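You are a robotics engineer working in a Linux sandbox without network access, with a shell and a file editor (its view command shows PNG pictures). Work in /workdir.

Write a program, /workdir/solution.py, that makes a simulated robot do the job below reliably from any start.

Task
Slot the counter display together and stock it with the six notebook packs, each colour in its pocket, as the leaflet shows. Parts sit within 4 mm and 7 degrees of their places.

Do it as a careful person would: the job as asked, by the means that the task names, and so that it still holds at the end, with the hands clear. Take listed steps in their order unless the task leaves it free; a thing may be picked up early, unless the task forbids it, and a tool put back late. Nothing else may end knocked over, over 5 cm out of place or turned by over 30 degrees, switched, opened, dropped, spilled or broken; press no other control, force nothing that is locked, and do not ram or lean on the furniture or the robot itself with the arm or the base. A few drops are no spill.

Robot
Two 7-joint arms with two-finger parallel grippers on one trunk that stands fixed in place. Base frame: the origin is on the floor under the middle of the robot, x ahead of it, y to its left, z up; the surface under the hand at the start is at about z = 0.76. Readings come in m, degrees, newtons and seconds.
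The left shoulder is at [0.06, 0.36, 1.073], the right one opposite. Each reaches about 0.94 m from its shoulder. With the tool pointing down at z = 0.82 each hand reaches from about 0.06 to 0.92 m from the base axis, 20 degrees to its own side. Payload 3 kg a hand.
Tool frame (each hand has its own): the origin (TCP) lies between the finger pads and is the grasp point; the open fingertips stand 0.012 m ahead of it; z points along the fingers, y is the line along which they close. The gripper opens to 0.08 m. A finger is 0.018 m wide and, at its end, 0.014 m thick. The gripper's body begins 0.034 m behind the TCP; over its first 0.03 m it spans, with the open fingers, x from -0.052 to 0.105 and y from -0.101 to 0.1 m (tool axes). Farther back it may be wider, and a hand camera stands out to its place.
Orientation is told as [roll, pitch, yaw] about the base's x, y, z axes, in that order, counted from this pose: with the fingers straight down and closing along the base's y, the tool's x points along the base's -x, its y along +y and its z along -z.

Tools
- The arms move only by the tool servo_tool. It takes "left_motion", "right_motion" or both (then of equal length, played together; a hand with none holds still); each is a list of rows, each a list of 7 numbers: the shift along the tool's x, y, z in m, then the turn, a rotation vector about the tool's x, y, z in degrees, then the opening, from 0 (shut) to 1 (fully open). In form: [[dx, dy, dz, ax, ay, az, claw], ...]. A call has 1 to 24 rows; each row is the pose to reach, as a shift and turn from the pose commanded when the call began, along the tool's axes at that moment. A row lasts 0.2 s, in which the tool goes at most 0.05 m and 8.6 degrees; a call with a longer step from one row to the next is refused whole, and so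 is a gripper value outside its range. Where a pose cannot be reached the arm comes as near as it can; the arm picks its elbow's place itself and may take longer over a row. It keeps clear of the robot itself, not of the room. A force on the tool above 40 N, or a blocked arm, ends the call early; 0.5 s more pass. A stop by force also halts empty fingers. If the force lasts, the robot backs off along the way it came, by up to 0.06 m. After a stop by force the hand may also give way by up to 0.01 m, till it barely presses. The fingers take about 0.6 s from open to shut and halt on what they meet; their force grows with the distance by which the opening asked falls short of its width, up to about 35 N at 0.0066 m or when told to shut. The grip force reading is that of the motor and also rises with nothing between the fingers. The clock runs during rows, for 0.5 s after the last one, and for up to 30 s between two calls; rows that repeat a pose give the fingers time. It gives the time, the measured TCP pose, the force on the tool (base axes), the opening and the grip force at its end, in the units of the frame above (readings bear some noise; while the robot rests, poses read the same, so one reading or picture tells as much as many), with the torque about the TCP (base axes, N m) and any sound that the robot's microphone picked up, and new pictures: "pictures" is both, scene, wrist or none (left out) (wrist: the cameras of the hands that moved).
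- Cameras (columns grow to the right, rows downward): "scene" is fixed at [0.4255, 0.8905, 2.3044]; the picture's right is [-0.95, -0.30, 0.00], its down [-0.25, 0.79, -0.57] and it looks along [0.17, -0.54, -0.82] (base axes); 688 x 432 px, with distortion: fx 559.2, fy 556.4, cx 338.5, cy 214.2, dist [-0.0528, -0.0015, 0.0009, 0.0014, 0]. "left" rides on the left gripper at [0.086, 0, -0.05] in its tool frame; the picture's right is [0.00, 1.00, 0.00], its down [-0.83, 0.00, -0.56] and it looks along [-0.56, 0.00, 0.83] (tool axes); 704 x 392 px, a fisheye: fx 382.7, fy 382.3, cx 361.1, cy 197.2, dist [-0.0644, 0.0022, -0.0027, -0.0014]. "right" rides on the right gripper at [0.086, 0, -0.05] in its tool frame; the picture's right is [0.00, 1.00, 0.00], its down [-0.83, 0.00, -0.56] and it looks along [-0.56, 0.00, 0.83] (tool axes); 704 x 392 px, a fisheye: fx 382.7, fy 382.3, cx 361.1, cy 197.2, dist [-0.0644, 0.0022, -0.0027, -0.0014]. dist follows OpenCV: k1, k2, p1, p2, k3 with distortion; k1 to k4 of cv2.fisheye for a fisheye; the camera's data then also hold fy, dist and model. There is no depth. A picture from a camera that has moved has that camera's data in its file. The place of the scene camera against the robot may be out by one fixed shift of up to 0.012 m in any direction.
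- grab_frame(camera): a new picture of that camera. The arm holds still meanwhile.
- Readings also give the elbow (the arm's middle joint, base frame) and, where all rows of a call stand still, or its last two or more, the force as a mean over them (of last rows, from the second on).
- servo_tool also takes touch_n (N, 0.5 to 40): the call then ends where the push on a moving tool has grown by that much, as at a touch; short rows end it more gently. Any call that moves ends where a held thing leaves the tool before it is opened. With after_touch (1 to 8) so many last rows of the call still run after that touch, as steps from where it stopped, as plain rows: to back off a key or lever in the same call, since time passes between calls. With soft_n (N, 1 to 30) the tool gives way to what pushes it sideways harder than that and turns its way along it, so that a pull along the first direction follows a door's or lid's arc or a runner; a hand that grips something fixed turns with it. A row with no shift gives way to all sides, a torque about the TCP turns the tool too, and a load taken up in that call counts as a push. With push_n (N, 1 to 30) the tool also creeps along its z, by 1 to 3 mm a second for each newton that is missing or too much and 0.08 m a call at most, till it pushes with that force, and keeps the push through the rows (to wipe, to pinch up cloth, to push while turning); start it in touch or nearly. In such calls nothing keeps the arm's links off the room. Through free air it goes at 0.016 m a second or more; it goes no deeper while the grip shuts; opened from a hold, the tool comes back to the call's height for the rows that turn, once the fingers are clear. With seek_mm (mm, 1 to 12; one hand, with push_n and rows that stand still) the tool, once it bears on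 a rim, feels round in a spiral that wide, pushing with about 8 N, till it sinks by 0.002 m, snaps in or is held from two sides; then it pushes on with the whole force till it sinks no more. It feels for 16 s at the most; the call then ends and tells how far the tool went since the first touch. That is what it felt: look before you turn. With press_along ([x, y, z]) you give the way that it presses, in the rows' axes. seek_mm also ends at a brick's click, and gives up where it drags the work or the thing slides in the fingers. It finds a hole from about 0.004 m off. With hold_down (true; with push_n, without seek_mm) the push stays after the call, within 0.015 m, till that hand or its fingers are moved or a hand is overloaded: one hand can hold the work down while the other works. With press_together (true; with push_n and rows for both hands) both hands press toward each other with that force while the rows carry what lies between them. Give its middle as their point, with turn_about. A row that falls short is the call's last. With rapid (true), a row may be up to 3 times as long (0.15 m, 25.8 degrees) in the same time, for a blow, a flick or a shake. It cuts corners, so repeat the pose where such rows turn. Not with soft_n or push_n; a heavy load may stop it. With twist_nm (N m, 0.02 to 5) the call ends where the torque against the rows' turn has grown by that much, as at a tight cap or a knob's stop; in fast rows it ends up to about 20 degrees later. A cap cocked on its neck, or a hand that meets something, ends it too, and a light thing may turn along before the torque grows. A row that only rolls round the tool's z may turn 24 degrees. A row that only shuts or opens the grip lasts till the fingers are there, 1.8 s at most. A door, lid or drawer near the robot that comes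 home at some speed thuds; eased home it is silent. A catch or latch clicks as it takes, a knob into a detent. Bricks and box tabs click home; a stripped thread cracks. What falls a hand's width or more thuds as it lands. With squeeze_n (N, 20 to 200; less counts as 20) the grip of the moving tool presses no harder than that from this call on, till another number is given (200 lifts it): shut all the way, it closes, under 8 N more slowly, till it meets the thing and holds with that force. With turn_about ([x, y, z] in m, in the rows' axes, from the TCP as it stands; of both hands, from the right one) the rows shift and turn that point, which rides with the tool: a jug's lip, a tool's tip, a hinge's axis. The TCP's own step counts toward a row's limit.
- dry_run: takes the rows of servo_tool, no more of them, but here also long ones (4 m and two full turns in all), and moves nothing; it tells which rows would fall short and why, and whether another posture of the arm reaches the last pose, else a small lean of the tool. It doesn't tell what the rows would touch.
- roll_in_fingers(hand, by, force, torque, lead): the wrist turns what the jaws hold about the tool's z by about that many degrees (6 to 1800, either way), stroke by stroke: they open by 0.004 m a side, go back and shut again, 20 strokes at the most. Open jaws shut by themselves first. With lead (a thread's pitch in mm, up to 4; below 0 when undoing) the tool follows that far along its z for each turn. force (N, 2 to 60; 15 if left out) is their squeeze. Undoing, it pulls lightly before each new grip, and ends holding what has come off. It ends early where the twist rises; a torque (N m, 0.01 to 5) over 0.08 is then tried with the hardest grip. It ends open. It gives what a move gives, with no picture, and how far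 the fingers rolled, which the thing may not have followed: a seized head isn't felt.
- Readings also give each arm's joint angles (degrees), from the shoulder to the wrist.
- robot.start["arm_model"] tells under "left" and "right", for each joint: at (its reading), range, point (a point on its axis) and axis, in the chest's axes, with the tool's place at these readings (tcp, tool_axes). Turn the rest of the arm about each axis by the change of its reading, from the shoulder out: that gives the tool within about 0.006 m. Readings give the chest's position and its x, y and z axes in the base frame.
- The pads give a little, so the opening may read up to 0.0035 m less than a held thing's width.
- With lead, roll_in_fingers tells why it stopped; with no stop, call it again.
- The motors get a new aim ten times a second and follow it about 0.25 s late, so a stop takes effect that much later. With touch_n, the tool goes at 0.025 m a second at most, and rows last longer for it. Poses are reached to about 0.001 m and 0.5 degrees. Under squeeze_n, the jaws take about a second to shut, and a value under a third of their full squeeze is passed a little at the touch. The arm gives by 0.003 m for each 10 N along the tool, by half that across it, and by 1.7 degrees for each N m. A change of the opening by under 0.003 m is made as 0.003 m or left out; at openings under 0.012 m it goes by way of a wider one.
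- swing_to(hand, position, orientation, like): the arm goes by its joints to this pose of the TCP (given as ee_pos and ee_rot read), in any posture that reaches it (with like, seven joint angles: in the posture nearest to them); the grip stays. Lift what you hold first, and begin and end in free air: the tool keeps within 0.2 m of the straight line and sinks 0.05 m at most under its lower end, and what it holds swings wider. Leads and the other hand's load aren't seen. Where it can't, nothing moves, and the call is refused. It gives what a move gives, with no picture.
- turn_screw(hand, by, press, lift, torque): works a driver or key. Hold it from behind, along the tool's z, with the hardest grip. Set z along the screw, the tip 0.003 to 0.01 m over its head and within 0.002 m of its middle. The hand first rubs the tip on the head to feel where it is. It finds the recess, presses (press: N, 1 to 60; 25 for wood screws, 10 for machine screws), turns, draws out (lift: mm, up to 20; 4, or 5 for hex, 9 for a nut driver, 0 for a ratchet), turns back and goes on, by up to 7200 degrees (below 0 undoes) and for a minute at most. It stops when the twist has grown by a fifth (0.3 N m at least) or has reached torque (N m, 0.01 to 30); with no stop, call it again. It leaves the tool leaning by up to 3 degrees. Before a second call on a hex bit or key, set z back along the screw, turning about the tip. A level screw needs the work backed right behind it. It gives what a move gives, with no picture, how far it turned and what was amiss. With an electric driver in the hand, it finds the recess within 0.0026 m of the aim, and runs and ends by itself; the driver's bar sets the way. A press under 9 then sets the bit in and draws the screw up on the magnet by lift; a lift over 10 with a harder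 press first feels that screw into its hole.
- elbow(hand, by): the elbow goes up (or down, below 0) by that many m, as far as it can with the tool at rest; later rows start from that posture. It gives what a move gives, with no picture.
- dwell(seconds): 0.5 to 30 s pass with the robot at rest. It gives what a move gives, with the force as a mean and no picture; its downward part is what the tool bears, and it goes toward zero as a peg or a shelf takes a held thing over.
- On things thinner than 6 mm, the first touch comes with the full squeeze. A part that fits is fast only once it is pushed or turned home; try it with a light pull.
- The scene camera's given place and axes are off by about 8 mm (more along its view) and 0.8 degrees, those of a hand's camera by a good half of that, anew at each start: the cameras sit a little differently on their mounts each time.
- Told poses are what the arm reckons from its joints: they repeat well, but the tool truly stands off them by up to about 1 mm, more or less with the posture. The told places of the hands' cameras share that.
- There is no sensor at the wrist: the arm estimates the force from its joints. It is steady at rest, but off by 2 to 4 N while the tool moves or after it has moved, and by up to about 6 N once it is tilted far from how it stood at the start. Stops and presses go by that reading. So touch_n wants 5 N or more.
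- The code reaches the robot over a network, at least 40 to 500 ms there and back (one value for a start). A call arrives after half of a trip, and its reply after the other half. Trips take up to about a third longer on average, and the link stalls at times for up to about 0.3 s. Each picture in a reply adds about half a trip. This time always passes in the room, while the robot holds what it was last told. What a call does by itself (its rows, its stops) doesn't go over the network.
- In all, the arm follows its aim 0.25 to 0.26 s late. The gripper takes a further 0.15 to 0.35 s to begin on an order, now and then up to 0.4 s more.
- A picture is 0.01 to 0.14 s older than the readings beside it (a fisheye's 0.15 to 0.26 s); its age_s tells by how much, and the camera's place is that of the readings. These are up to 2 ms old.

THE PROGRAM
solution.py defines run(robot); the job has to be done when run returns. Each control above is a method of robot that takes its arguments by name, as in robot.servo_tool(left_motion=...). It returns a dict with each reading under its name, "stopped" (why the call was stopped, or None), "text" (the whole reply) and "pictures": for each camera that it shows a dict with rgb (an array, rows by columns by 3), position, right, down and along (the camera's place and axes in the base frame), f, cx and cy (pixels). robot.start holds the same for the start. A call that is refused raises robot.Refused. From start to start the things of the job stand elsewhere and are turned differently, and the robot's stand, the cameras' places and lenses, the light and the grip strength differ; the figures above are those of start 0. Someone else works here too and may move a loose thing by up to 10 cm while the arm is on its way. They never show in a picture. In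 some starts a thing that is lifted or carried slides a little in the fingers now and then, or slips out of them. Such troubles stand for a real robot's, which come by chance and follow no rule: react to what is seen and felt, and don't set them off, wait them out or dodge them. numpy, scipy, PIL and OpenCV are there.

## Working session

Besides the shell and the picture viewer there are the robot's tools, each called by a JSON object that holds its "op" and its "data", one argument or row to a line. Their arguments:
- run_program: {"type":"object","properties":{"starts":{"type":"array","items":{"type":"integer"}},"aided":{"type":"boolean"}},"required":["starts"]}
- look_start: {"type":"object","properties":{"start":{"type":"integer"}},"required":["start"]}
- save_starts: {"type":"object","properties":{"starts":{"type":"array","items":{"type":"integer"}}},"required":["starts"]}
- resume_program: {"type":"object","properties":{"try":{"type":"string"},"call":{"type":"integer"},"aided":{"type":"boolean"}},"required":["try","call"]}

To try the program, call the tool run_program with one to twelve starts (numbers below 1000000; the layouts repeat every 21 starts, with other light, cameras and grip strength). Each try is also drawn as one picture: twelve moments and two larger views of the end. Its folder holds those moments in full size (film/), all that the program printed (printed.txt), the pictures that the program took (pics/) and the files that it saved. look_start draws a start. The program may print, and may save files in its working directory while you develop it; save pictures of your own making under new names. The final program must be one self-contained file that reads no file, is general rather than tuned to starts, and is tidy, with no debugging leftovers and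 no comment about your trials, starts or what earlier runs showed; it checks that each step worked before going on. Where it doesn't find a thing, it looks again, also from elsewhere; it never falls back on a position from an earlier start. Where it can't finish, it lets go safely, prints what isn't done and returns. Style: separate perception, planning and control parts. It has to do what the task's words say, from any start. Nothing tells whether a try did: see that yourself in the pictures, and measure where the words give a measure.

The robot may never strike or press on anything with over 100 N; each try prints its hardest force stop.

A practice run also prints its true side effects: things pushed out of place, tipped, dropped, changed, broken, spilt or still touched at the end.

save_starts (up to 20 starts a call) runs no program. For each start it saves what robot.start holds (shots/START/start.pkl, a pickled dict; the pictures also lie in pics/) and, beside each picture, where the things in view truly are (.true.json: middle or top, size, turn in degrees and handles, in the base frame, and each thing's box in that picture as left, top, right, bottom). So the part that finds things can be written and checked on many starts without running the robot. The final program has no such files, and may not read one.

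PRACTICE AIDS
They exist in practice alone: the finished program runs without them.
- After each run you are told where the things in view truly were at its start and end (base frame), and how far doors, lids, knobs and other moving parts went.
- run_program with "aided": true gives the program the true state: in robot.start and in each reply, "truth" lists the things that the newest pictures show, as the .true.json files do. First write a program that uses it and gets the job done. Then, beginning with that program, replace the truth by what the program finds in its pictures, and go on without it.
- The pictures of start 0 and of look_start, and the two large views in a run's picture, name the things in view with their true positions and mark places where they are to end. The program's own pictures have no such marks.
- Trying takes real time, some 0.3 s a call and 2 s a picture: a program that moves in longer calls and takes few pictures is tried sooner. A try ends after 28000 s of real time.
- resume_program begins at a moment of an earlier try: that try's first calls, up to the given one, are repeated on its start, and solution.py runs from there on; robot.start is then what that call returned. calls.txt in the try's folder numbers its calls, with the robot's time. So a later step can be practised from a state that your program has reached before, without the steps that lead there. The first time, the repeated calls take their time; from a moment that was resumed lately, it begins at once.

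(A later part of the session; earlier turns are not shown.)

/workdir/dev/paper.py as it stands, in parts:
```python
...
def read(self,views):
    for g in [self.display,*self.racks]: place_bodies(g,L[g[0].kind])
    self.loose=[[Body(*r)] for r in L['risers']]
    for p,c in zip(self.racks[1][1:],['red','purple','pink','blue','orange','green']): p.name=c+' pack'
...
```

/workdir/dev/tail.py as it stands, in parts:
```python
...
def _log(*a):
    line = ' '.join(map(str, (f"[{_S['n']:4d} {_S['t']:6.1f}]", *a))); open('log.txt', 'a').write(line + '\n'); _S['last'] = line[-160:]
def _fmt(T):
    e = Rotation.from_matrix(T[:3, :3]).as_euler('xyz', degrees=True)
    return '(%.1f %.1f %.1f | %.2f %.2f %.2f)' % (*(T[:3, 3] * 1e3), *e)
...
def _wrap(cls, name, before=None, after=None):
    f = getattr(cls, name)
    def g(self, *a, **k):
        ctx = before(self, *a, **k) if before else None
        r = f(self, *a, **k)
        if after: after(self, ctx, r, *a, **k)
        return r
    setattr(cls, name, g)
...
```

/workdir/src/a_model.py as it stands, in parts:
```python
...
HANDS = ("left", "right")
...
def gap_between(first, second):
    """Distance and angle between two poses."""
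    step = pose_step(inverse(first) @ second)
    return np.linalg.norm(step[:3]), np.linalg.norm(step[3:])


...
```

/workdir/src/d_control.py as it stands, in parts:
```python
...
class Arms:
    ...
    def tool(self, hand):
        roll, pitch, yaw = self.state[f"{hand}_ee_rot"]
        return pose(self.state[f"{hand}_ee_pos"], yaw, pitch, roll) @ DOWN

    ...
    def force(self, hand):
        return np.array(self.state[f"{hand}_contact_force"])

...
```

```bash
cd /workdir; grep -c TROUBLE /tmp/p1 /tmp/p2; grep -o "HANDS[-0-9]*\|NOTURN\|room[-0-9]*\|BEND" /tmp/p1 /tmp/p2 | sort | uniq -c; cat dev/hooks.py; cat dev/tail.py; cat build.py
```

```text
/tmp/p1:0
/tmp/p2:0
class _Done(BaseException): pass
def _rel(tb, p): return _fmt(inverse(tb.display[0].pose) @ p.pose)
_wrap(Table, 'read', None, lambda s, c, r, views: (_log('read ->', r, *[f"\n      {g[0].kind} {_fmt(g[0].pose)} sup {support(views, g, s.scene()):.2f}" for g in s.groups], [p.name for p in s.racks[1][1:]]), _save('read', views, s.scene(), s.scene(), r is not None)))
_wrap(Table, 'calibrate', None, lambda s, c, r, views, groups: (_log('mounts', *[_d(np.eye(4), s.mounts[h]) for h in HANDS], 'plinth', _fmt(s.display[0].pose)), len(groups) == 1 and _save('calib', views, groups[0], s.scene())))
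_wrap(Table, 'confirm', lambda s, v, g, *a, **k: g[0].pose, lambda s, c, r, views, g, *a, **k: ((not r or gap_between(c, g[0].pose)[0] > 0.001) and _log('  confirm', g[0].kind, r, _d(c, g[0].pose), 'sup %.2f' % support(views, g, s.scene())), not r and _save('NOconfirm ' + g[0].kind, views, g, s.scene(), True)))
_wrap(Table, 'find_again', lambda s, v, g: g[0].pose, lambda s, c, r, views, g: (_log('  find_again', g[0].kind, r, _d(c, g[0].pose)), _save('again ' + g[0].kind, views, g, s.scene(), True)))
_wrap(Table, 'find_lost', lambda s, v, p, near: _dump(_S['job'], 'lost'), lambda s, c, r, views, p, near: (_log('  FOUND' if r else '  NOT FOUND', p.name, len(views), _fmt(p.pose), 'rel', _rel(s, p), 'sup %.2f' % support(views, [p], s.scene())), _save('lost ' + p.name, views, [p], s.scene(), True)))
_wrap(Table, 'measure_part', lambda s, v, p, *a, **k: p.pose, lambda s, c, r, views, p, *a, **k: (_log('  part', p.name, r, _d(c, p.pose), 'sup %.2f' % support(views, [p], s.scene())), _save('part ' + p.name, views, [p], s.scene(), not r)))
_wrap(Table, 'measure_held', lambda s, v, p, *a, **k: (p.pose, s.display[0].pose), lambda s, c, r, views, p, *a, **k: (_log('  held', r, 'moved', _d(c[0], p.pose), 'disp', _d(c[1], s.display[0].pose), 'rel', _rel(s, p), 'sup', *['%.2f' % support([v], [p], [*s.scene(), p]) for v in views]), _save('held ' + p.name, views, [p, *s.display], [*s.scene(), p], not r)))
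_wrap(Table, 'measure_offered', lambda s, v, p, *a, **k: p.pose, lambda s, c, r, views, p, *a, **k: (_log('  offered', r, 'moved', _d(c, p.pose), 'sup', *['%.2f' % support([v], [p], [*s.scene(), p]) for v in views]), _save('offered ' + p.name, views, [p], [*s.scene(), p], True)))
def _stage(name):
    def before(s, *a, **k):
        tag = name + (' ' + a[0].name if a else '')
        _S['stage'] = _S.get('stage', 0) + 1; _S['job'] = s
        _dump(s, tag); _log('=====', tag)
        if _S['stage'] > _CFG.get('stages', 99): raise _Done()
    _wrap(Job, name, before)
    f = getattr(Job, name)
    def g(s, *a, **k):
        _S['job'] = s
        if _CFG.get('skip') and name != _CFG['skip']: return
        _CFG['skip'] = None
        return f(s, *a, **k)
    setattr(Job, name, g)
for _n in ('survey', 'bring_plinth', 'calibrate', 'fit'): _stage(_n)
_wrap(Handling, 'close_on', None, lambda s, c, r, g, pl: _log(' close_on', g.part.name, g.hand, _fmt(g.grip @ DOWN), 'tool', _fmt(g.part.pose @ g.grip @ DOWN), r, 'w', s.arms.opening(g.hand)))
_wrap(Handling, 'lower', None, lambda s, c, r, h, d, *a: _log('  lower %.1f left %.1f' % (d * 1e3, r * 1e3)))
_wrap(Handling, 'drag', lambda s, g, h, t, n: _log(' drag', g.kind, h, len(t), _fmt(t[0] @ DOWN), _fmt(t[-1] @ DOWN)), lambda s, c, r, g, *a: _log(' dragged to', _fmt(g.pose)))
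_wrap(Job, 'carry_plinth', lambda s, p: _log(' carry', _fmt(p[1][0]), _fmt(p[1][-1])), lambda s, c, r, *a: _log(' carried to', _fmt(s.table.display[0].pose)))
_wrap(Job, 'true_up', lambda s, st: _log(' TRUEUP', _rel(s.table, st.part)), lambda s, c, r, st: _log(' trued', _rel(s.table, st.part)))
_fs = fit_shifted
def fit_shifted(views, body, others):
    b = body.pose; _fs(views, body, others)
    if body.pose is not b: _log('  SHIFTED', body.kind, _d(b, body.pose))
_wrap(Job, 'slide_rack', lambda s, r, g: _log(' slide', r[0].kind, _d(r[0].pose, g)))
_wrap(Handling, 'nudge', lambda s, r, k: _log(' nudge', r.kind, _fmt(r.pose)))
_wrap(Handling, 'hand_over', lambda s, h, g: _log(' HANDOVER from', h))
_wrap(Handling, 'put_down', lambda s, h, p: _log(' put_down', s.held[h].part.name, _fmt(p)))
_travel = Arms.travel
def _trav(s, hand, path, *a, **k):
    start = s.aim[hand]; q = s.state[hand + '_joint angles']
    try: return _travel(s, hand, path, *a, **k)
    except Trouble as e:
        w = Wrist(hand, path[-1])
        if 'lost what' not in str(e): _log('TRAVEL FAIL', hand, _fmt(start @ DOWN), '->', _fmt(path[-1] @ DOWN), 'at', _fmt(s.tool(hand) @ DOWN), 'q', q, '->', s.state[hand + '_joint angles'], 'wrist %.3f tw %.0f bend %.0f roll %.0f' % (w.stretch, w.twist, w.bend, w.roll), 'other', _fmt(s.tool(OTHER[hand]) @ DOWN), 'elbows', s.state['left_elbow'], s.state['right_elbow'], 'WHY', s.state['text'][:300].replace('\n', ' '))
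        raise
Arms.travel = _trav
_wrap(Job, 'insert', None, lambda s, c, r, h, place: _log(' inserted, height %.1f drop %.1f' % (s.height_over(h, place) * 1e3, r * 1e3)))
_wrap(Arms, 'unwind', lambda s, h, t: (s.state[h + '_joint angles'], _S['t']), lambda s, c, r, h, t: _log('  unwind', h, c[0], '->', s.state[h + '_joint angles'], '%.1fs' % (_S['t'] - c[1])))
_ti = Trouble.__init__
def _tinit(s, *a): _ti(s, *a); _log('  Trouble:', *a)
Trouble.__init__ = _tinit
_wrap(Job, 'recover', lambda s, *a: _log('RECOVER'))
def _lose(s, part):
    if part not in s.lost:
        _log('SLIP/LOST', part.name, _fmt(part.pose)); _S['robot'].grab_frame(camera='scene')
_wrap(Table, 'lose', _lose)
_wrap(Handling, 'lift_out', lambda s, h: _log(' lift', s.held[h].part.name, h))
if _CFG.get('goon'):
    _persist = Job.persist
    def _pers(s, action, *a):
        try: return _persist(s, action, *a)
        except Trouble as e:
            if not a: raise
            _log('GAVE UP on', a[0].name, e); _S['robot'].grab_frame(camera='scene')
            s.finish(); s.steps.remove(a[0]); s.table.lost = []
    Job.persist = _pers
if 'attempts' in _CFG: ATTEMPTS = _CFG['attempts']


# ---------------- DEV TAIL ----------------
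import pickle as _pk, base64 as _b64, time as _tm, traceback as _tb, zlib as _zl
np.set_printoptions(precision=4, suppress=True, linewidth=220)
_CFG = __CFG__
_S = dict(n=0, t=0.0, truth={}, job=None, k=0, shots={})
def _log(*a):
    line = ' '.join(map(str, (f"[{_S['n']:4d} {_S['t']:6.1f}]", *a))); open('log.txt', 'a').write(line + '\n'); _S['last'] = line[-160:]
def _fmt(T):
    e = Rotation.from_matrix(T[:3, :3]).as_euler('xyz', degrees=True)
    return '(%.1f %.1f %.1f | %.2f %.2f %.2f)' % (*(T[:3, 3] * 1e3), *e)
def _d(a, b):
    s = pose_step(inverse(a) @ b)
    return '(%.2f %.2f %.2f | %.2f %.2f %.2f)' % (*(s[:3] * 1e3), *s[3:])
class _Robot:
    def __init__(s, r): s.r = r; s.start = r.start; s.Refused = r.Refused; _S['t'] = r.start['time_s']
    def __getattr__(s, name):
        f = getattr(s.r, name)
        def g(**kw):
            _S['n'] += 1
            out = f(**kw); _S['t'] = out.get('time_s', _S['t'])
            if out.get('truth'): _S['truth'] = out['truth']
            if name != 'grab_frame':
                hs = [h for h in HANDS if h + '_motion' in kw or kw.get('hand') == h]
                snd = [l for l in out.get('text', '').split('\n') if 'sound' in l.lower() or 'heard' in l.lower() or 'fell short' in l.lower()]
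                if 'push_n' in kw and _CFG.get('pushtext'): _log(out['text'][:400])
                if out.get('stopped') or snd or 'push_n' in kw or _CFG.get('verbose') or 'touch_n' in kw:
                    _log('   .', name, {k: v for k, v in kw.items() if 'motion' not in k}, 'STOP ' + str(out['stopped']).replace('the force on the tool changed by as much as was asked', 'touch').replace('stopped in ', '').replace("; the commanded pose now lies on the row's line, as far along as the tool got", '')[:_CFG.get('stoplen', 60)] if out.get('stopped') else '', *snd,
                         *[f"{h[0]} {np.array(out[h + '_ee_pos'])} F{out[h + '_contact_force']} w{out[h + '_gripper_width']}" for h in hs])
            return out
        return g
def _overlay(view, bodies, scene, sc=1.5):
    im = cv2.resize(np.ascontiguousarray(view.rgb[:, :, ::-1]), None, fx=sc, fy=sc, interpolation=cv2.INTER_CUBIC)
    for l in outlines([view], bodies, scene, 300):
        for (u, v), o in zip(view.project(l.points), l.borne_out()):
            cv2.circle(im, (int(((u + .5) * sc - .5) * 16), int(((v + .5) * sc - .5) * 16)), 14, (0, 255, 0) if o else (255, 0, 255), -1, cv2.LINE_AA, 4)
    return np.ascontiguousarray(im[::-1, ::-1])
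def _save(tag, views, bodies, scene, force=False):
    if not (_CFG.get('overlays') or force): return
    ims = [_overlay(v, bodies, scene, 1.5 if len(views) < 3 else 1) for v in views[:8]]
    nc = 1 if len(ims) < 3 else 2
    while len(ims) % nc: ims.append(ims[0] * 0)
    _S['k'] += 1
    cv2.imwrite(f"o{_S['n']:04d}_{_S['k']:03d}_{tag.replace(' ', '_')}.jpg", np.vstack([np.hstack(ims[i:i + nc]) for i in range(0, len(ims), nc)]))
def _wrap(cls, name, before=None, after=None):
    f = getattr(cls, name)
    def g(self, *a, **k):
        ctx = before(self, *a, **k) if before else None
        r = f(self, *a, **k)
        if after: after(self, ctx, r, *a, **k)
        return r
    setattr(cls, name, g)
__HOOKS__
class _P(_pk.Pickler):
    def persistent_id(s, o):
        if isinstance(o, Shape): return 'S' + next((k for k, v in SHAPES.items() if v is o), 'post')
        if isinstance(o, _Robot): return 'R'
        if isinstance(o, type) and o.__name__ in globals() and globals()[o.__name__] is o and o.__module__ == __name__: return 'C' + o.__name__
        return None
    def reducer_override(s, o):
        if type(o).__module__ == __name__ and not isinstance(o, (type, Shape, _Robot)) and hasattr(o, '__dict__'):
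            import copyreg
            return copyreg._reconstructor, (type(o), object, None), {k: v for k, v in o.__dict__.items() if k != 'state'}
        return NotImplemented
class _U(_pk.Unpickler):
    def persistent_load(s, i): return SHAPES[i[1:]] if i[0] == 'S' else _S['robot'] if i == 'R' else globals()[i[1:]]
def _dump(job, tag):
    with open(f"state_{_S['n']:04d}_{tag.replace(' ', '_')}.pkl", 'wb') as f: _P(f).dump(job)
_run = run
def run(robot):
    import io
    _S['robot'] = robot = _Robot(robot)
    if _CFG.get('state'):
        job = _U(io.BytesIO(_zl.decompress(_b64.b64decode(_CFG['state'])))).load()
        for b in [*job.table.scene(), *job.table.lost, *(g.part for g in job.held.values())]: b.__dict__.setdefault('reversible', b.kind == 'post' or 'riser' in b.kind); b.__dict__.setdefault('misses', 0)
        job.arms.state = robot.start; _S['n'] = _CFG['call']
        def init(self, robot): self.__dict__.update(job.__dict__)
        Job.__init__ = init
    t = _tm.process_time()
    try: _run(robot)
    except _Done: _log('DEV STOP')
    except Exception: _log('EXC', '\n'.join(l for l in _tb.format_exc().split('\n') if ('File' in l and not l.endswith(' in g')) or l[:1] not in ' ')[-700:])
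    print(_S.get('last', ''))
    _log('end; cpu %.0f' % (_tm.process_time() - t))
    if _CFG.get('shots'): _pk.dump(_S['shots'], open('shots.pkl', 'wb'))
#!/usr/bin/env python3
"""build.py final | build.py [key=value ...] [state=runs/.../state_xxx.pkl]"""
import sys, glob, base64, zlib, re
src = ''.join(open(f).read() for f in sorted(glob.glob('/workdir/src/[a-e]*_*.py')))
if sys.argv[1:] != ['final']:
    cfg = {}; exp = ''
    for a in sys.argv[1:]:
        k, v = a.split('=')
        if k == 'state':
            cfg['state'] = base64.b64encode(zlib.compress(open(v, 'rb').read())).decode()
            cfg['call'] = int(re.search(r'state_(\d+)', v).group(1)); cfg['skip'] = re.search(r'state_\d+_(survey|bring_plinth|calibrate|fit|lost)', v).group(1).replace('lost', 'fit'); print('resume at call', cfg['call'])
        elif k == 'exp': exp = open(v).read()
        else: cfg[k] = eval(v)
    src += open('/workdir/dev/tail.py').read().replace('__HOOKS__', open('/workdir/dev/hooks.py').read()).replace('__CFG__', repr(cfg)) + exp
compile(src, 'solution.py', 'exec')
open('/workdir/solution.py', 'w').write(src)
print(len(src.splitlines()), 'lines')
```

```bash
cd /workdir; python - <<'E'
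s=open('dev/hooks.py').read()
i=s.index("_wrap(Job, 'carry_plinth'"); j=s.index("_wrap(Job, 'true_up'")
s=s[:i]+'''_wrap(Job, 'turn_plinth', lambda s, g: _log(' turn from', _fmt(s.table.display[0].pose)), lambda s, c, r, *a: _log(' turned', r, _fmt(s.table.display[0].pose)))
_wrap(Handling, 'rise_and_see', lambda s, hands, b, place: _log('  expected', _fmt(place)))
_wrap(Arms, 'follow', None, lambda s, c, r, paths, **k: len(paths) > 1 and _log('  two hands', len(paths['left']), 'Q', s.state['left_joint angles'], s.state['right_joint angles'], 'F', s.force('left'), s.force('right'), 'miss', *['%.1f' % (1e3 * gap_between(s.tool(h), paths[h][-1])[0]) for h in HANDS]))
'''+s[j:]
open('dev/hooks.py','w').write(s)
E
python build.py stages=2 stoplen=160
```

```text
3078 lines
```

{"op": "run_program", "data": {
  "starts": [44,32,47,42,38,48,35]
}}

```text
start 44: the program ran to its end; ended at 484 s after 187 calls; force stops 2, the hardest at 40 N; side effects: none; picture: runs/035_start44/film.png
truly, at the start (base frame, m): display plinth middle [0.783, -0.077, 0.773], turned 85.0 degrees; stepped side panel middle [0.766, 0.264, 0.842], turned -95.0 degrees; stepped side panel middle [0.805, 0.261, 0.842], turned -95.0 degrees; stepped side panel middle [0.845, 0.257, 0.842], turned -95.0 degrees; price board middle [0.606, 0.271, 0.788], turned -95.0 degrees; low cross board middle [0.685, 0.263, 0.803], turned -95.0 degrees; high cross board middle [0.725, 0.259, 0.818], turned -95.0 degrees; tall cross board middle [0.884, 0.244, 0.833], turned -95.0 degrees; low riser middle [0.442, 0.211, 0.775], turned 89.0 degrees; low riser middle [0.532, -0.013, 0.775], turned 137.0 degrees; tall riser middle [0.528, -0.176, 0.79], turned 6.0 degrees; tall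 riser middle [0.502, -0.308, 0.79], turned 87.0 degrees; blue notebook pack middle [0.71, -0.453, 0.839], turned -91.0 degrees; orange notebook pack middle [0.772, -0.324, 0.839], turned -91.0 degrees; red notebook pack middle [0.652, -0.322, 0.839], turned -91.0 degrees; green notebook pack middle [0.77, -0.454, 0.839], turned -91.0 degrees
truly, at the end (base frame, m): display plinth middle [0.531, -0.06, 0.773], turned -89.0 degrees; stepped side panel middle [0.766, 0.264, 0.842], turned -95.0 degrees; stepped side panel middle [0.805, 0.261, 0.842], turned -95.0 degrees; stepped side panel middle [0.845, 0.257, 0.842], turned -95.0 degrees; price board middle [0.606, 0.271, 0.788], turned -95.0 degrees; low cross board middle [0.685, 0.263, 0.803], turned -95.0 degrees; high cross board middle [0.725, 0.259, 0.818], turned -95.0 degrees; tall cross board middle [0.884, 0.244, 0.833], turned -95.0 degrees; low riser middle [0.442, 0.211, 0.775], turned 89.0 degrees; low riser middle [0.49, 0.346, 0.775], turned 0.0 degrees; tall riser middle [0.516, -0.429, 0.79], turned 0.0 degrees; tall riser middle [0.39, -0.431, 0.79], turned 90.0 degrees; blue notebook pack middle [0.71, -0.453, 0.839], turned -91.0 degrees; orange notebook pack middle [0.772, -0.324, 0.839], turned -91.0 degrees; red notebook pack middle [0.652, -0.322, 0.839], turned -91.0 degrees; green notebook pack middle [0.77, -0.454, 0.839], turned -91.0 degrees
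[ 187  484.1] DEV STOP

start 32: the program ran to its end; ended at 467 s after 195 calls; force stops 2, the hardest at 40 N; side effects: none; picture: runs/035_start32/film.png
truly, at the start (base frame, m): display plinth middle [0.808, -0.111, 0.773], turned 93.0 degrees; stepped side panel middle [0.782, 0.231, 0.842], turned -92.0 degrees; stepped side panel middle [0.822, 0.229, 0.842], turned -92.0 degrees; stepped side panel middle [0.862, 0.228, 0.842], turned -92.0 degrees; price board middle [0.622, 0.226, 0.788], turned -92.0 degrees; low cross board middle [0.702, 0.224, 0.803], turned -92.0 degrees; high cross board middle [0.742, 0.223, 0.818], turned -92.0 degrees; tall cross board middle [0.902, 0.218, 0.833], turned -92.0 degrees; low riser middle [0.654, -0.058, 0.775], turned 88.0 degrees; low riser middle [0.542, 0.038, 0.775], turned -16.0 degrees; tall riser middle [0.587, -0.308, 0.79], turned 66.0 degrees; tall riser middle [0.624, -0.162, 0.79], turned 9.0 degrees; blue notebook pack middle [0.73, -0.474, 0.839], turned -91.0 degrees; orange notebook pack middle [0.792, -0.345, 0.839], turned -91.0 degrees; red notebook pack middle [0.672, -0.343, 0.839], turned -91.0 degrees; green notebook pack middle [0.79, -0.475, 0.839], turned -91.0 degrees
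truly, at the end (base frame, m): display plinth middle [0.529, -0.096, 0.773], turned -85.0 degrees; stepped side panel middle [0.782, 0.231, 0.842], turned -92.0 degrees; stepped side panel middle [0.822, 0.229, 0.842], turned -92.0 degrees; stepped side panel middle [0.862, 0.228, 0.842], turned -92.0 degrees; price board middle [0.622, 0.226, 0.788], turned -92.0 degrees; low cross board middle [0.702, 0.224, 0.803], turned -92.0 degrees; high cross board middle [0.742, 0.223, 0.818], turned -92.0 degrees; tall cross board middle [0.902, 0.218, 0.833], turned -92.0 degrees; low riser middle [0.489, 0.277, 0.775], turned 0.0 degrees; low riser middle [0.49, 0.175, 0.775], turned -2.0 degrees; tall riser middle [0.54, -0.474, 0.79], turned -180.0 degrees; tall riser middle [0.415, -0.475, 0.79], turned 90.0 degrees; blue notebook pack middle [0.73, -0.474, 0.839], turned -91.0 degrees; orange notebook pack middle [0.792, -0.345, 0.839], turned -91.0 degrees; red notebook pack middle [0.672, -0.343, 0.839], turned -91.0 degrees; green notebook pack middle [0.79, -0.475, 0.839], turned -91.0 degrees
[ 195  466.5] DEV STOP

start 47: the program ran to its end; ended at 396 s after 153 calls; force stops 1, the hardest at 40 N; side effects: none; picture: runs/035_start47/film.png
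truly, at the start (base frame, m): display plinth middle [0.76, -0.041, 0.773], turned -2.0 degrees; stepped side panel middle [0.787, 0.345, 0.842], turned -81.0 degrees; stepped side panel middle [0.826, 0.351, 0.842], turned -81.0 degrees; stepped side panel middle [0.866, 0.357, 0.842], turned -81.0 degrees; price board middle [0.63, 0.312, 0.788], turned -81.0 degrees; low cross board middle [0.709, 0.324, 0.803], turned -81.0 degrees; high cross board middle [0.749, 0.33, 0.818], turned -81.0 degrees; tall cross board middle [0.907, 0.355, 0.833], turned -81.0 degrees; low riser middle [0.423, 0.194, 0.775], turned 13.0 degrees; low riser middle [0.593, -0.221, 0.775], turned 64.0 degrees; tall riser middle [0.516, 0.028, 0.79], turned -176.0 degrees; tall riser middle [0.47, -0.376, 0.79], turned 51.0 degrees; blue notebook pack middle [0.742, -0.389, 0.839], turned -93.0 degrees; orange notebook pack middle [0.808, -0.262, 0.839], turned -93.0 degrees; red notebook pack middle [0.688, -0.257, 0.839], turned -93.0 degrees; green notebook pack middle [0.802, -0.392, 0.839], turned -93.0 degrees
truly, at the end (base frame, m): display plinth middle [0.524, -0.002, 0.773], turned -90.0 degrees; stepped side panel middle [0.787, 0.345, 0.842], turned -81.0 degrees; stepped side panel middle [0.826, 0.351, 0.842], turned -81.0 degrees; stepped side panel middle [0.866, 0.357, 0.842], turned -81.0 degrees; price board middle [0.63, 0.312, 0.788], turned -81.0 degrees; low cross board middle [0.709, 0.324, 0.803], turned -81.0 degrees; high cross board middle [0.749, 0.33, 0.818], turned -81.0 degrees; tall cross board middle [0.907, 0.355, 0.833], turned -81.0 degrees; low riser middle [0.39, 0.281, 0.775], turned 89.0 degrees; low riser middle [0.391, -0.287, 0.775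], turned -90.0 degrees; tall riser middle [0.512, 0.311, 0.79], turned 180.0 degrees; tall riser middle [0.47, -0.376, 0.79], turned 51.0 degrees; blue notebook pack middle [0.742, -0.389, 0.839], turned -93.0 degrees; orange notebook pack middle [0.808, -0.262, 0.839], turned -93.0 degrees; red notebook pack middle [0.688, -0.257, 0.839], turned -93.0 degrees; green notebook pack middle [0.802, -0.392, 0.839], turned -93.0 degrees
[ 153  396.2] DEV STOP

start 42: the program ran to its end; ended at 481 s after 172 calls; force stops 3, the hardest at 40 N; side effects: none; picture: runs/035_start42/film.png
truly, at the start (base frame, m): display plinth middle [0.747, -0.062, 0.773], turned 136.0 degrees; stepped side panel middle [0.78, 0.274, 0.842], turned -90.0 degrees; stepped side panel middle [0.82, 0.274, 0.842], turned -90.0 degrees; stepped side panel middle [0.86, 0.274, 0.842], turned -90.0 degrees; price board middle [0.62, 0.265, 0.788], turned -90.0 degrees; low cross board middle [0.7, 0.265, 0.803], turned -90.0 degrees; high cross board middle [0.74, 0.265, 0.818], turned -90.0 degrees; tall cross board middle [0.9, 0.265, 0.833], turned -90.0 degrees; low riser middle [0.542, 0.264, 0.775], turned 112.0 degrees; low riser middle [0.481, 0.075, 0.775], turned 63.0 degrees; tall riser middle [0.506, -0.312, 0.79], turned -153.0 degrees; tall riser middle [0.435, -0.107, 0.79], turned -162.0 degrees; blue notebook pack middle [0.756, -0.438, 0.839], turned -85.0 degrees; orange notebook pack middle [0.804, -0.303, 0.839], turned -85.0 degrees; red notebook pack middle [0.684, -0.314, 0.839], turned -85.0 degrees; green notebook pack middle [0.816, -0.432, 0.839], turned -85.0 degrees
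truly, at the end (base frame, m): display plinth middle [0.533, -0.049, 0.773], turned -93.0 degrees; stepped side panel middle [0.78, 0.274, 0.842], turned -90.0 degrees; stepped side panel middle [0.82, 0.274, 0.842], turned -90.0 degrees; stepped side panel middle [0.86, 0.274, 0.842], turned -90.0 degrees; price board middle [0.62, 0.265, 0.788], turned -90.0 degrees; low cross board middle [0.7, 0.265, 0.803], turned -90.0 degrees; high cross board middle [0.74, 0.265, 0.818], turned -90.0 degrees; tall cross board middle [0.9, 0.265, 0.833], turned -90.0 degrees; low riser middle [0.542, 0.264, 0.775], turned 112.0 degrees; low riser middle [0.414, 0.212, 0.775], turned 0.0 degrees; tall riser middle [0.538, -0.364, 0.79], turned -180.0 degrees; tall riser middle [0.391, -0.386, 0.79], turned -90.0 degrees; blue notebook pack middle [0.756, -0.438, 0.839], turned -85.0 degrees; orange notebook pack middle [0.804, -0.303, 0.839], turned -85.0 degrees; red notebook pack middle [0.684, -0.314, 0.839], turned -85.0 degrees; green notebook pack middle [0.816, -0.432, 0.839], turned -85.0 degrees
[ 172  480.4] DEV STOP

start 38: the program ran to its end; ended at 337 s after 131 calls; force stops 2, the hardest at 60 N; side effects: none; picture: runs/035_start38/film.png
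truly, at the start (base frame, m): display plinth middle [0.749, 0.058, 0.773], turned -31.0 degrees; stepped side panel middle [0.78, 0.374, 0.842], turned -90.0 degrees; stepped side panel middle [0.82, 0.374, 0.842], turned -90.0 degrees; stepped side panel middle [0.86, 0.374, 0.842], turned -90.0 degrees; price board middle [0.62, 0.365, 0.788], turned -90.0 degrees; low cross board middle [0.7, 0.365, 0.803], turned -90.0 degrees; high cross board middle [0.74, 0.365, 0.818], turned -90.0 degrees; tall cross board middle [0.9, 0.365, 0.833], turned -90.0 degrees; low riser middle [0.541, 0.287, 0.775], turned -1.0 degrees; low riser middle [0.476, -0.099, 0.775], turned -68.0 degrees; tall riser middle [0.451, -0.225, 0.79], turned 173.0 degrees; tall riser middle [0.553, -0.328, 0.79], turned -33.0 degrees; blue notebook pack middle [0.736, -0.337, 0.839], turned -92.0 degrees; orange notebook pack middle [0.802, -0.21, 0.839], turned -92.0 degrees; red notebook pack middle [0.682, -0.205, 0.839], turned -92.0 degrees; green notebook pack middle [0.796, -0.34, 0.839], turned -92.0 degrees
truly, at the end (base frame, m): display plinth middle [0.533, 0.047, 0.773], turned -88.0 degrees; stepped side panel middle [0.78, 0.374, 0.842], turned -90.0 degrees; stepped side panel middle [0.82, 0.374, 0.842], turned -90.0 degrees; stepped side panel middle [0.86, 0.374, 0.842], turned -90.0 degrees; price board middle [0.62, 0.365, 0.788], turned -90.0 degrees; low cross board middle [0.7, 0.365, 0.803], turned -90.0 degrees; high cross board middle [0.74, 0.365, 0.818], turned -90.0 degrees; tall cross board middle [0.9, 0.365, 0.833], turned -90.0 degrees; low riser middle [0.487, 0.512, 0.775], turned 180.0 degrees; low riser middle [0.39, -0.335, 0.775], turned -90.0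 degrees; tall riser middle [0.442, 0.413, 0.79], turned 0.0 degrees; tall riser middle [0.553, -0.328, 0.79], turned -33.0 degrees; blue notebook pack middle [0.736, -0.337, 0.839], turned -92.0 degrees; orange notebook pack middle [0.802, -0.21, 0.839], turned -92.0 degrees; red notebook pack middle [0.682, -0.205, 0.839], turned -92.0 degrees; green notebook pack middle [0.796, -0.34, 0.839], turned -92.0 degrees
[ 131  337.1] DEV STOP

start 48: the program ran to its end; ended at 235 s after 101 calls; force stops 0; side effects: none; picture: runs/035_start48/film.png
truly, at the start (base frame, m): display plinth middle [0.771, -0.084, 0.773], turned -117.0 degrees; stepped side panel middle [0.781, 0.25, 0.842], turned -84.0 degrees; stepped side panel middle [0.821, 0.254, 0.842], turned -84.0 degrees; stepped side panel middle [0.861, 0.259, 0.842], turned -84.0 degrees; price board middle [0.623, 0.224, 0.788], turned -84.0 degrees; low cross board middle [0.702, 0.233, 0.803], turned -84.0 degrees; high cross board middle [0.742, 0.237, 0.818], turned -84.0 degrees; tall cross board middle [0.901, 0.254, 0.833], turned -84.0 degrees; low riser middle [0.439, 0.104, 0.775], turned -169.0 degrees; low riser middle [0.521, -0.026, 0.775], turned 63.0 degrees; tall riser middle [0.532, -0.282, 0.79], turned 172.0 degrees; tall riser middle [0.488, -0.464, 0.79], turned -54.0 degrees; blue notebook pack middle [0.759, -0.488, 0.839], turned -85.0 degrees; orange notebook pack middle [0.808, -0.354, 0.839], turned -85.0 degrees; red notebook pack middle [0.689, -0.364, 0.839], turned -85.0 degrees; green notebook pack middle [0.819, -0.483, 0.839], turned -85.0 degrees
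truly, at the end (base frame, m): display plinth middle [0.521, -0.102, 0.773], turned -88.0 degrees; stepped side panel middle [0.781, 0.25, 0.842], turned -84.0 degrees; stepped side panel middle [0.821, 0.254, 0.842], turned -84.0 degrees; stepped side panel middle [0.861, 0.259, 0.842], turned -84.0 degrees; price board middle [0.623, 0.224, 0.788], turned -84.0 degrees; low cross board middle [0.702, 0.233, 0.803], turned -84.0 degrees; high cross board middle [0.742, 0.237, 0.818], turned -84.0 degrees; tall cross board middle [0.901, 0.254, 0.833], turned -84.0 degrees; low riser middle [0.44, 0.16, 0.775], turned -180.0 degrees; low riser middle [0.491, 0.26, 0.775], turned 0.0 degrees; tall riser middle [0.565, -0.392, 0.79], turned 90.0 degrees; tall riser middle [0.488, -0.464, 0.79], turned -54.0 degrees; blue notebook pack middle [0.759, -0.488, 0.839], turned -85.0 degrees; orange notebook pack middle [0.808, -0.354, 0.839], turned -85.0 degrees; red notebook pack middle [0.689, -0.364, 0.839], turned -85.0 degrees; green notebook pack middle [0.819, -0.483, 0.839], turned -85.0 degrees
[ 101  235.1] DEV STOP

start 35: the program ran to its end; ended at 450 s after 194 calls; force stops 8, the hardest at 48 N; side effects: none; picture: runs/035_start35/film.png
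truly, at the start (base frame, m): display plinth middle [0.796, 0.044, 0.773], turned -77.0 degrees; stepped side panel middle [0.773, 0.368, 0.842], turned -89.0 degrees; stepped side panel middle [0.813, 0.369, 0.842], turned -89.0 degrees; stepped side panel middle [0.853, 0.37, 0.842], turned -89.0 degrees; price board middle [0.613, 0.355, 0.788], turned -89.0 degrees; low cross board middle [0.693, 0.357, 0.803], turned -89.0 degrees; high cross board middle [0.733, 0.358, 0.818], turned -89.0 degrees; tall cross board middle [0.893, 0.362, 0.833], turned -89.0 degrees; low riser middle [0.503, -0.081, 0.775], turned -63.0 degrees; low riser middle [0.598, -0.03, 0.775], turned -63.0 degrees; tall riser middle [0.598, 0.085, 0.79], turned -177.0 degrees; tall riser middle [0.56, -0.309, 0.79], turned 109.0 degrees; blue notebook pack middle [0.716, -0.32, 0.839], turned -92.0 degrees; orange notebook pack middle [0.781, -0.192, 0.839], turned -92.0 degrees; red notebook pack middle [0.661, -0.187, 0.839], turned -92.0 degrees; green notebook pack middle [0.776, -0.322, 0.839], turned -92.0 degrees
truly, at the end (base frame, m): display plinth middle [0.513, 0.053, 0.773], turned -87.0 degrees; stepped side panel middle [0.773, 0.368, 0.842], turned -89.0 degrees; stepped side panel middle [0.813, 0.369, 0.842], turned -89.0 degrees; stepped side panel middle [0.853, 0.37, 0.842], turned -89.0 degrees; price board middle [0.613, 0.355, 0.788], turned -89.0 degrees; low cross board middle [0.693, 0.357, 0.803], turned -89.0 degrees; high cross board middle [0.733, 0.358, 0.818], turned -89.0 degrees; tall cross board middle [0.893, 0.362, 0.833], turned -89.0 degrees; low riser middle [0.467, -0.196, 0.775], turned -180.0 degrees; low riser middle [0.418, -0.295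, 0.775], turned 180.0 degrees; tall riser middle [0.416, 0.404, 0.79], turned -180.0 degrees; tall riser middle [0.586, -0.382, 0.79], turned 108.0 degrees; blue notebook pack middle [0.716, -0.32, 0.839], turned -92.0 degrees; orange notebook pack middle [0.781, -0.192, 0.839], turned -92.0 degrees; red notebook pack middle [0.661, -0.187, 0.839], turned -92.0 degrees; green notebook pack middle [0.776, -0.322, 0.839], turned -92.0 degrees
[ 194  449.9] DEV STOP
```

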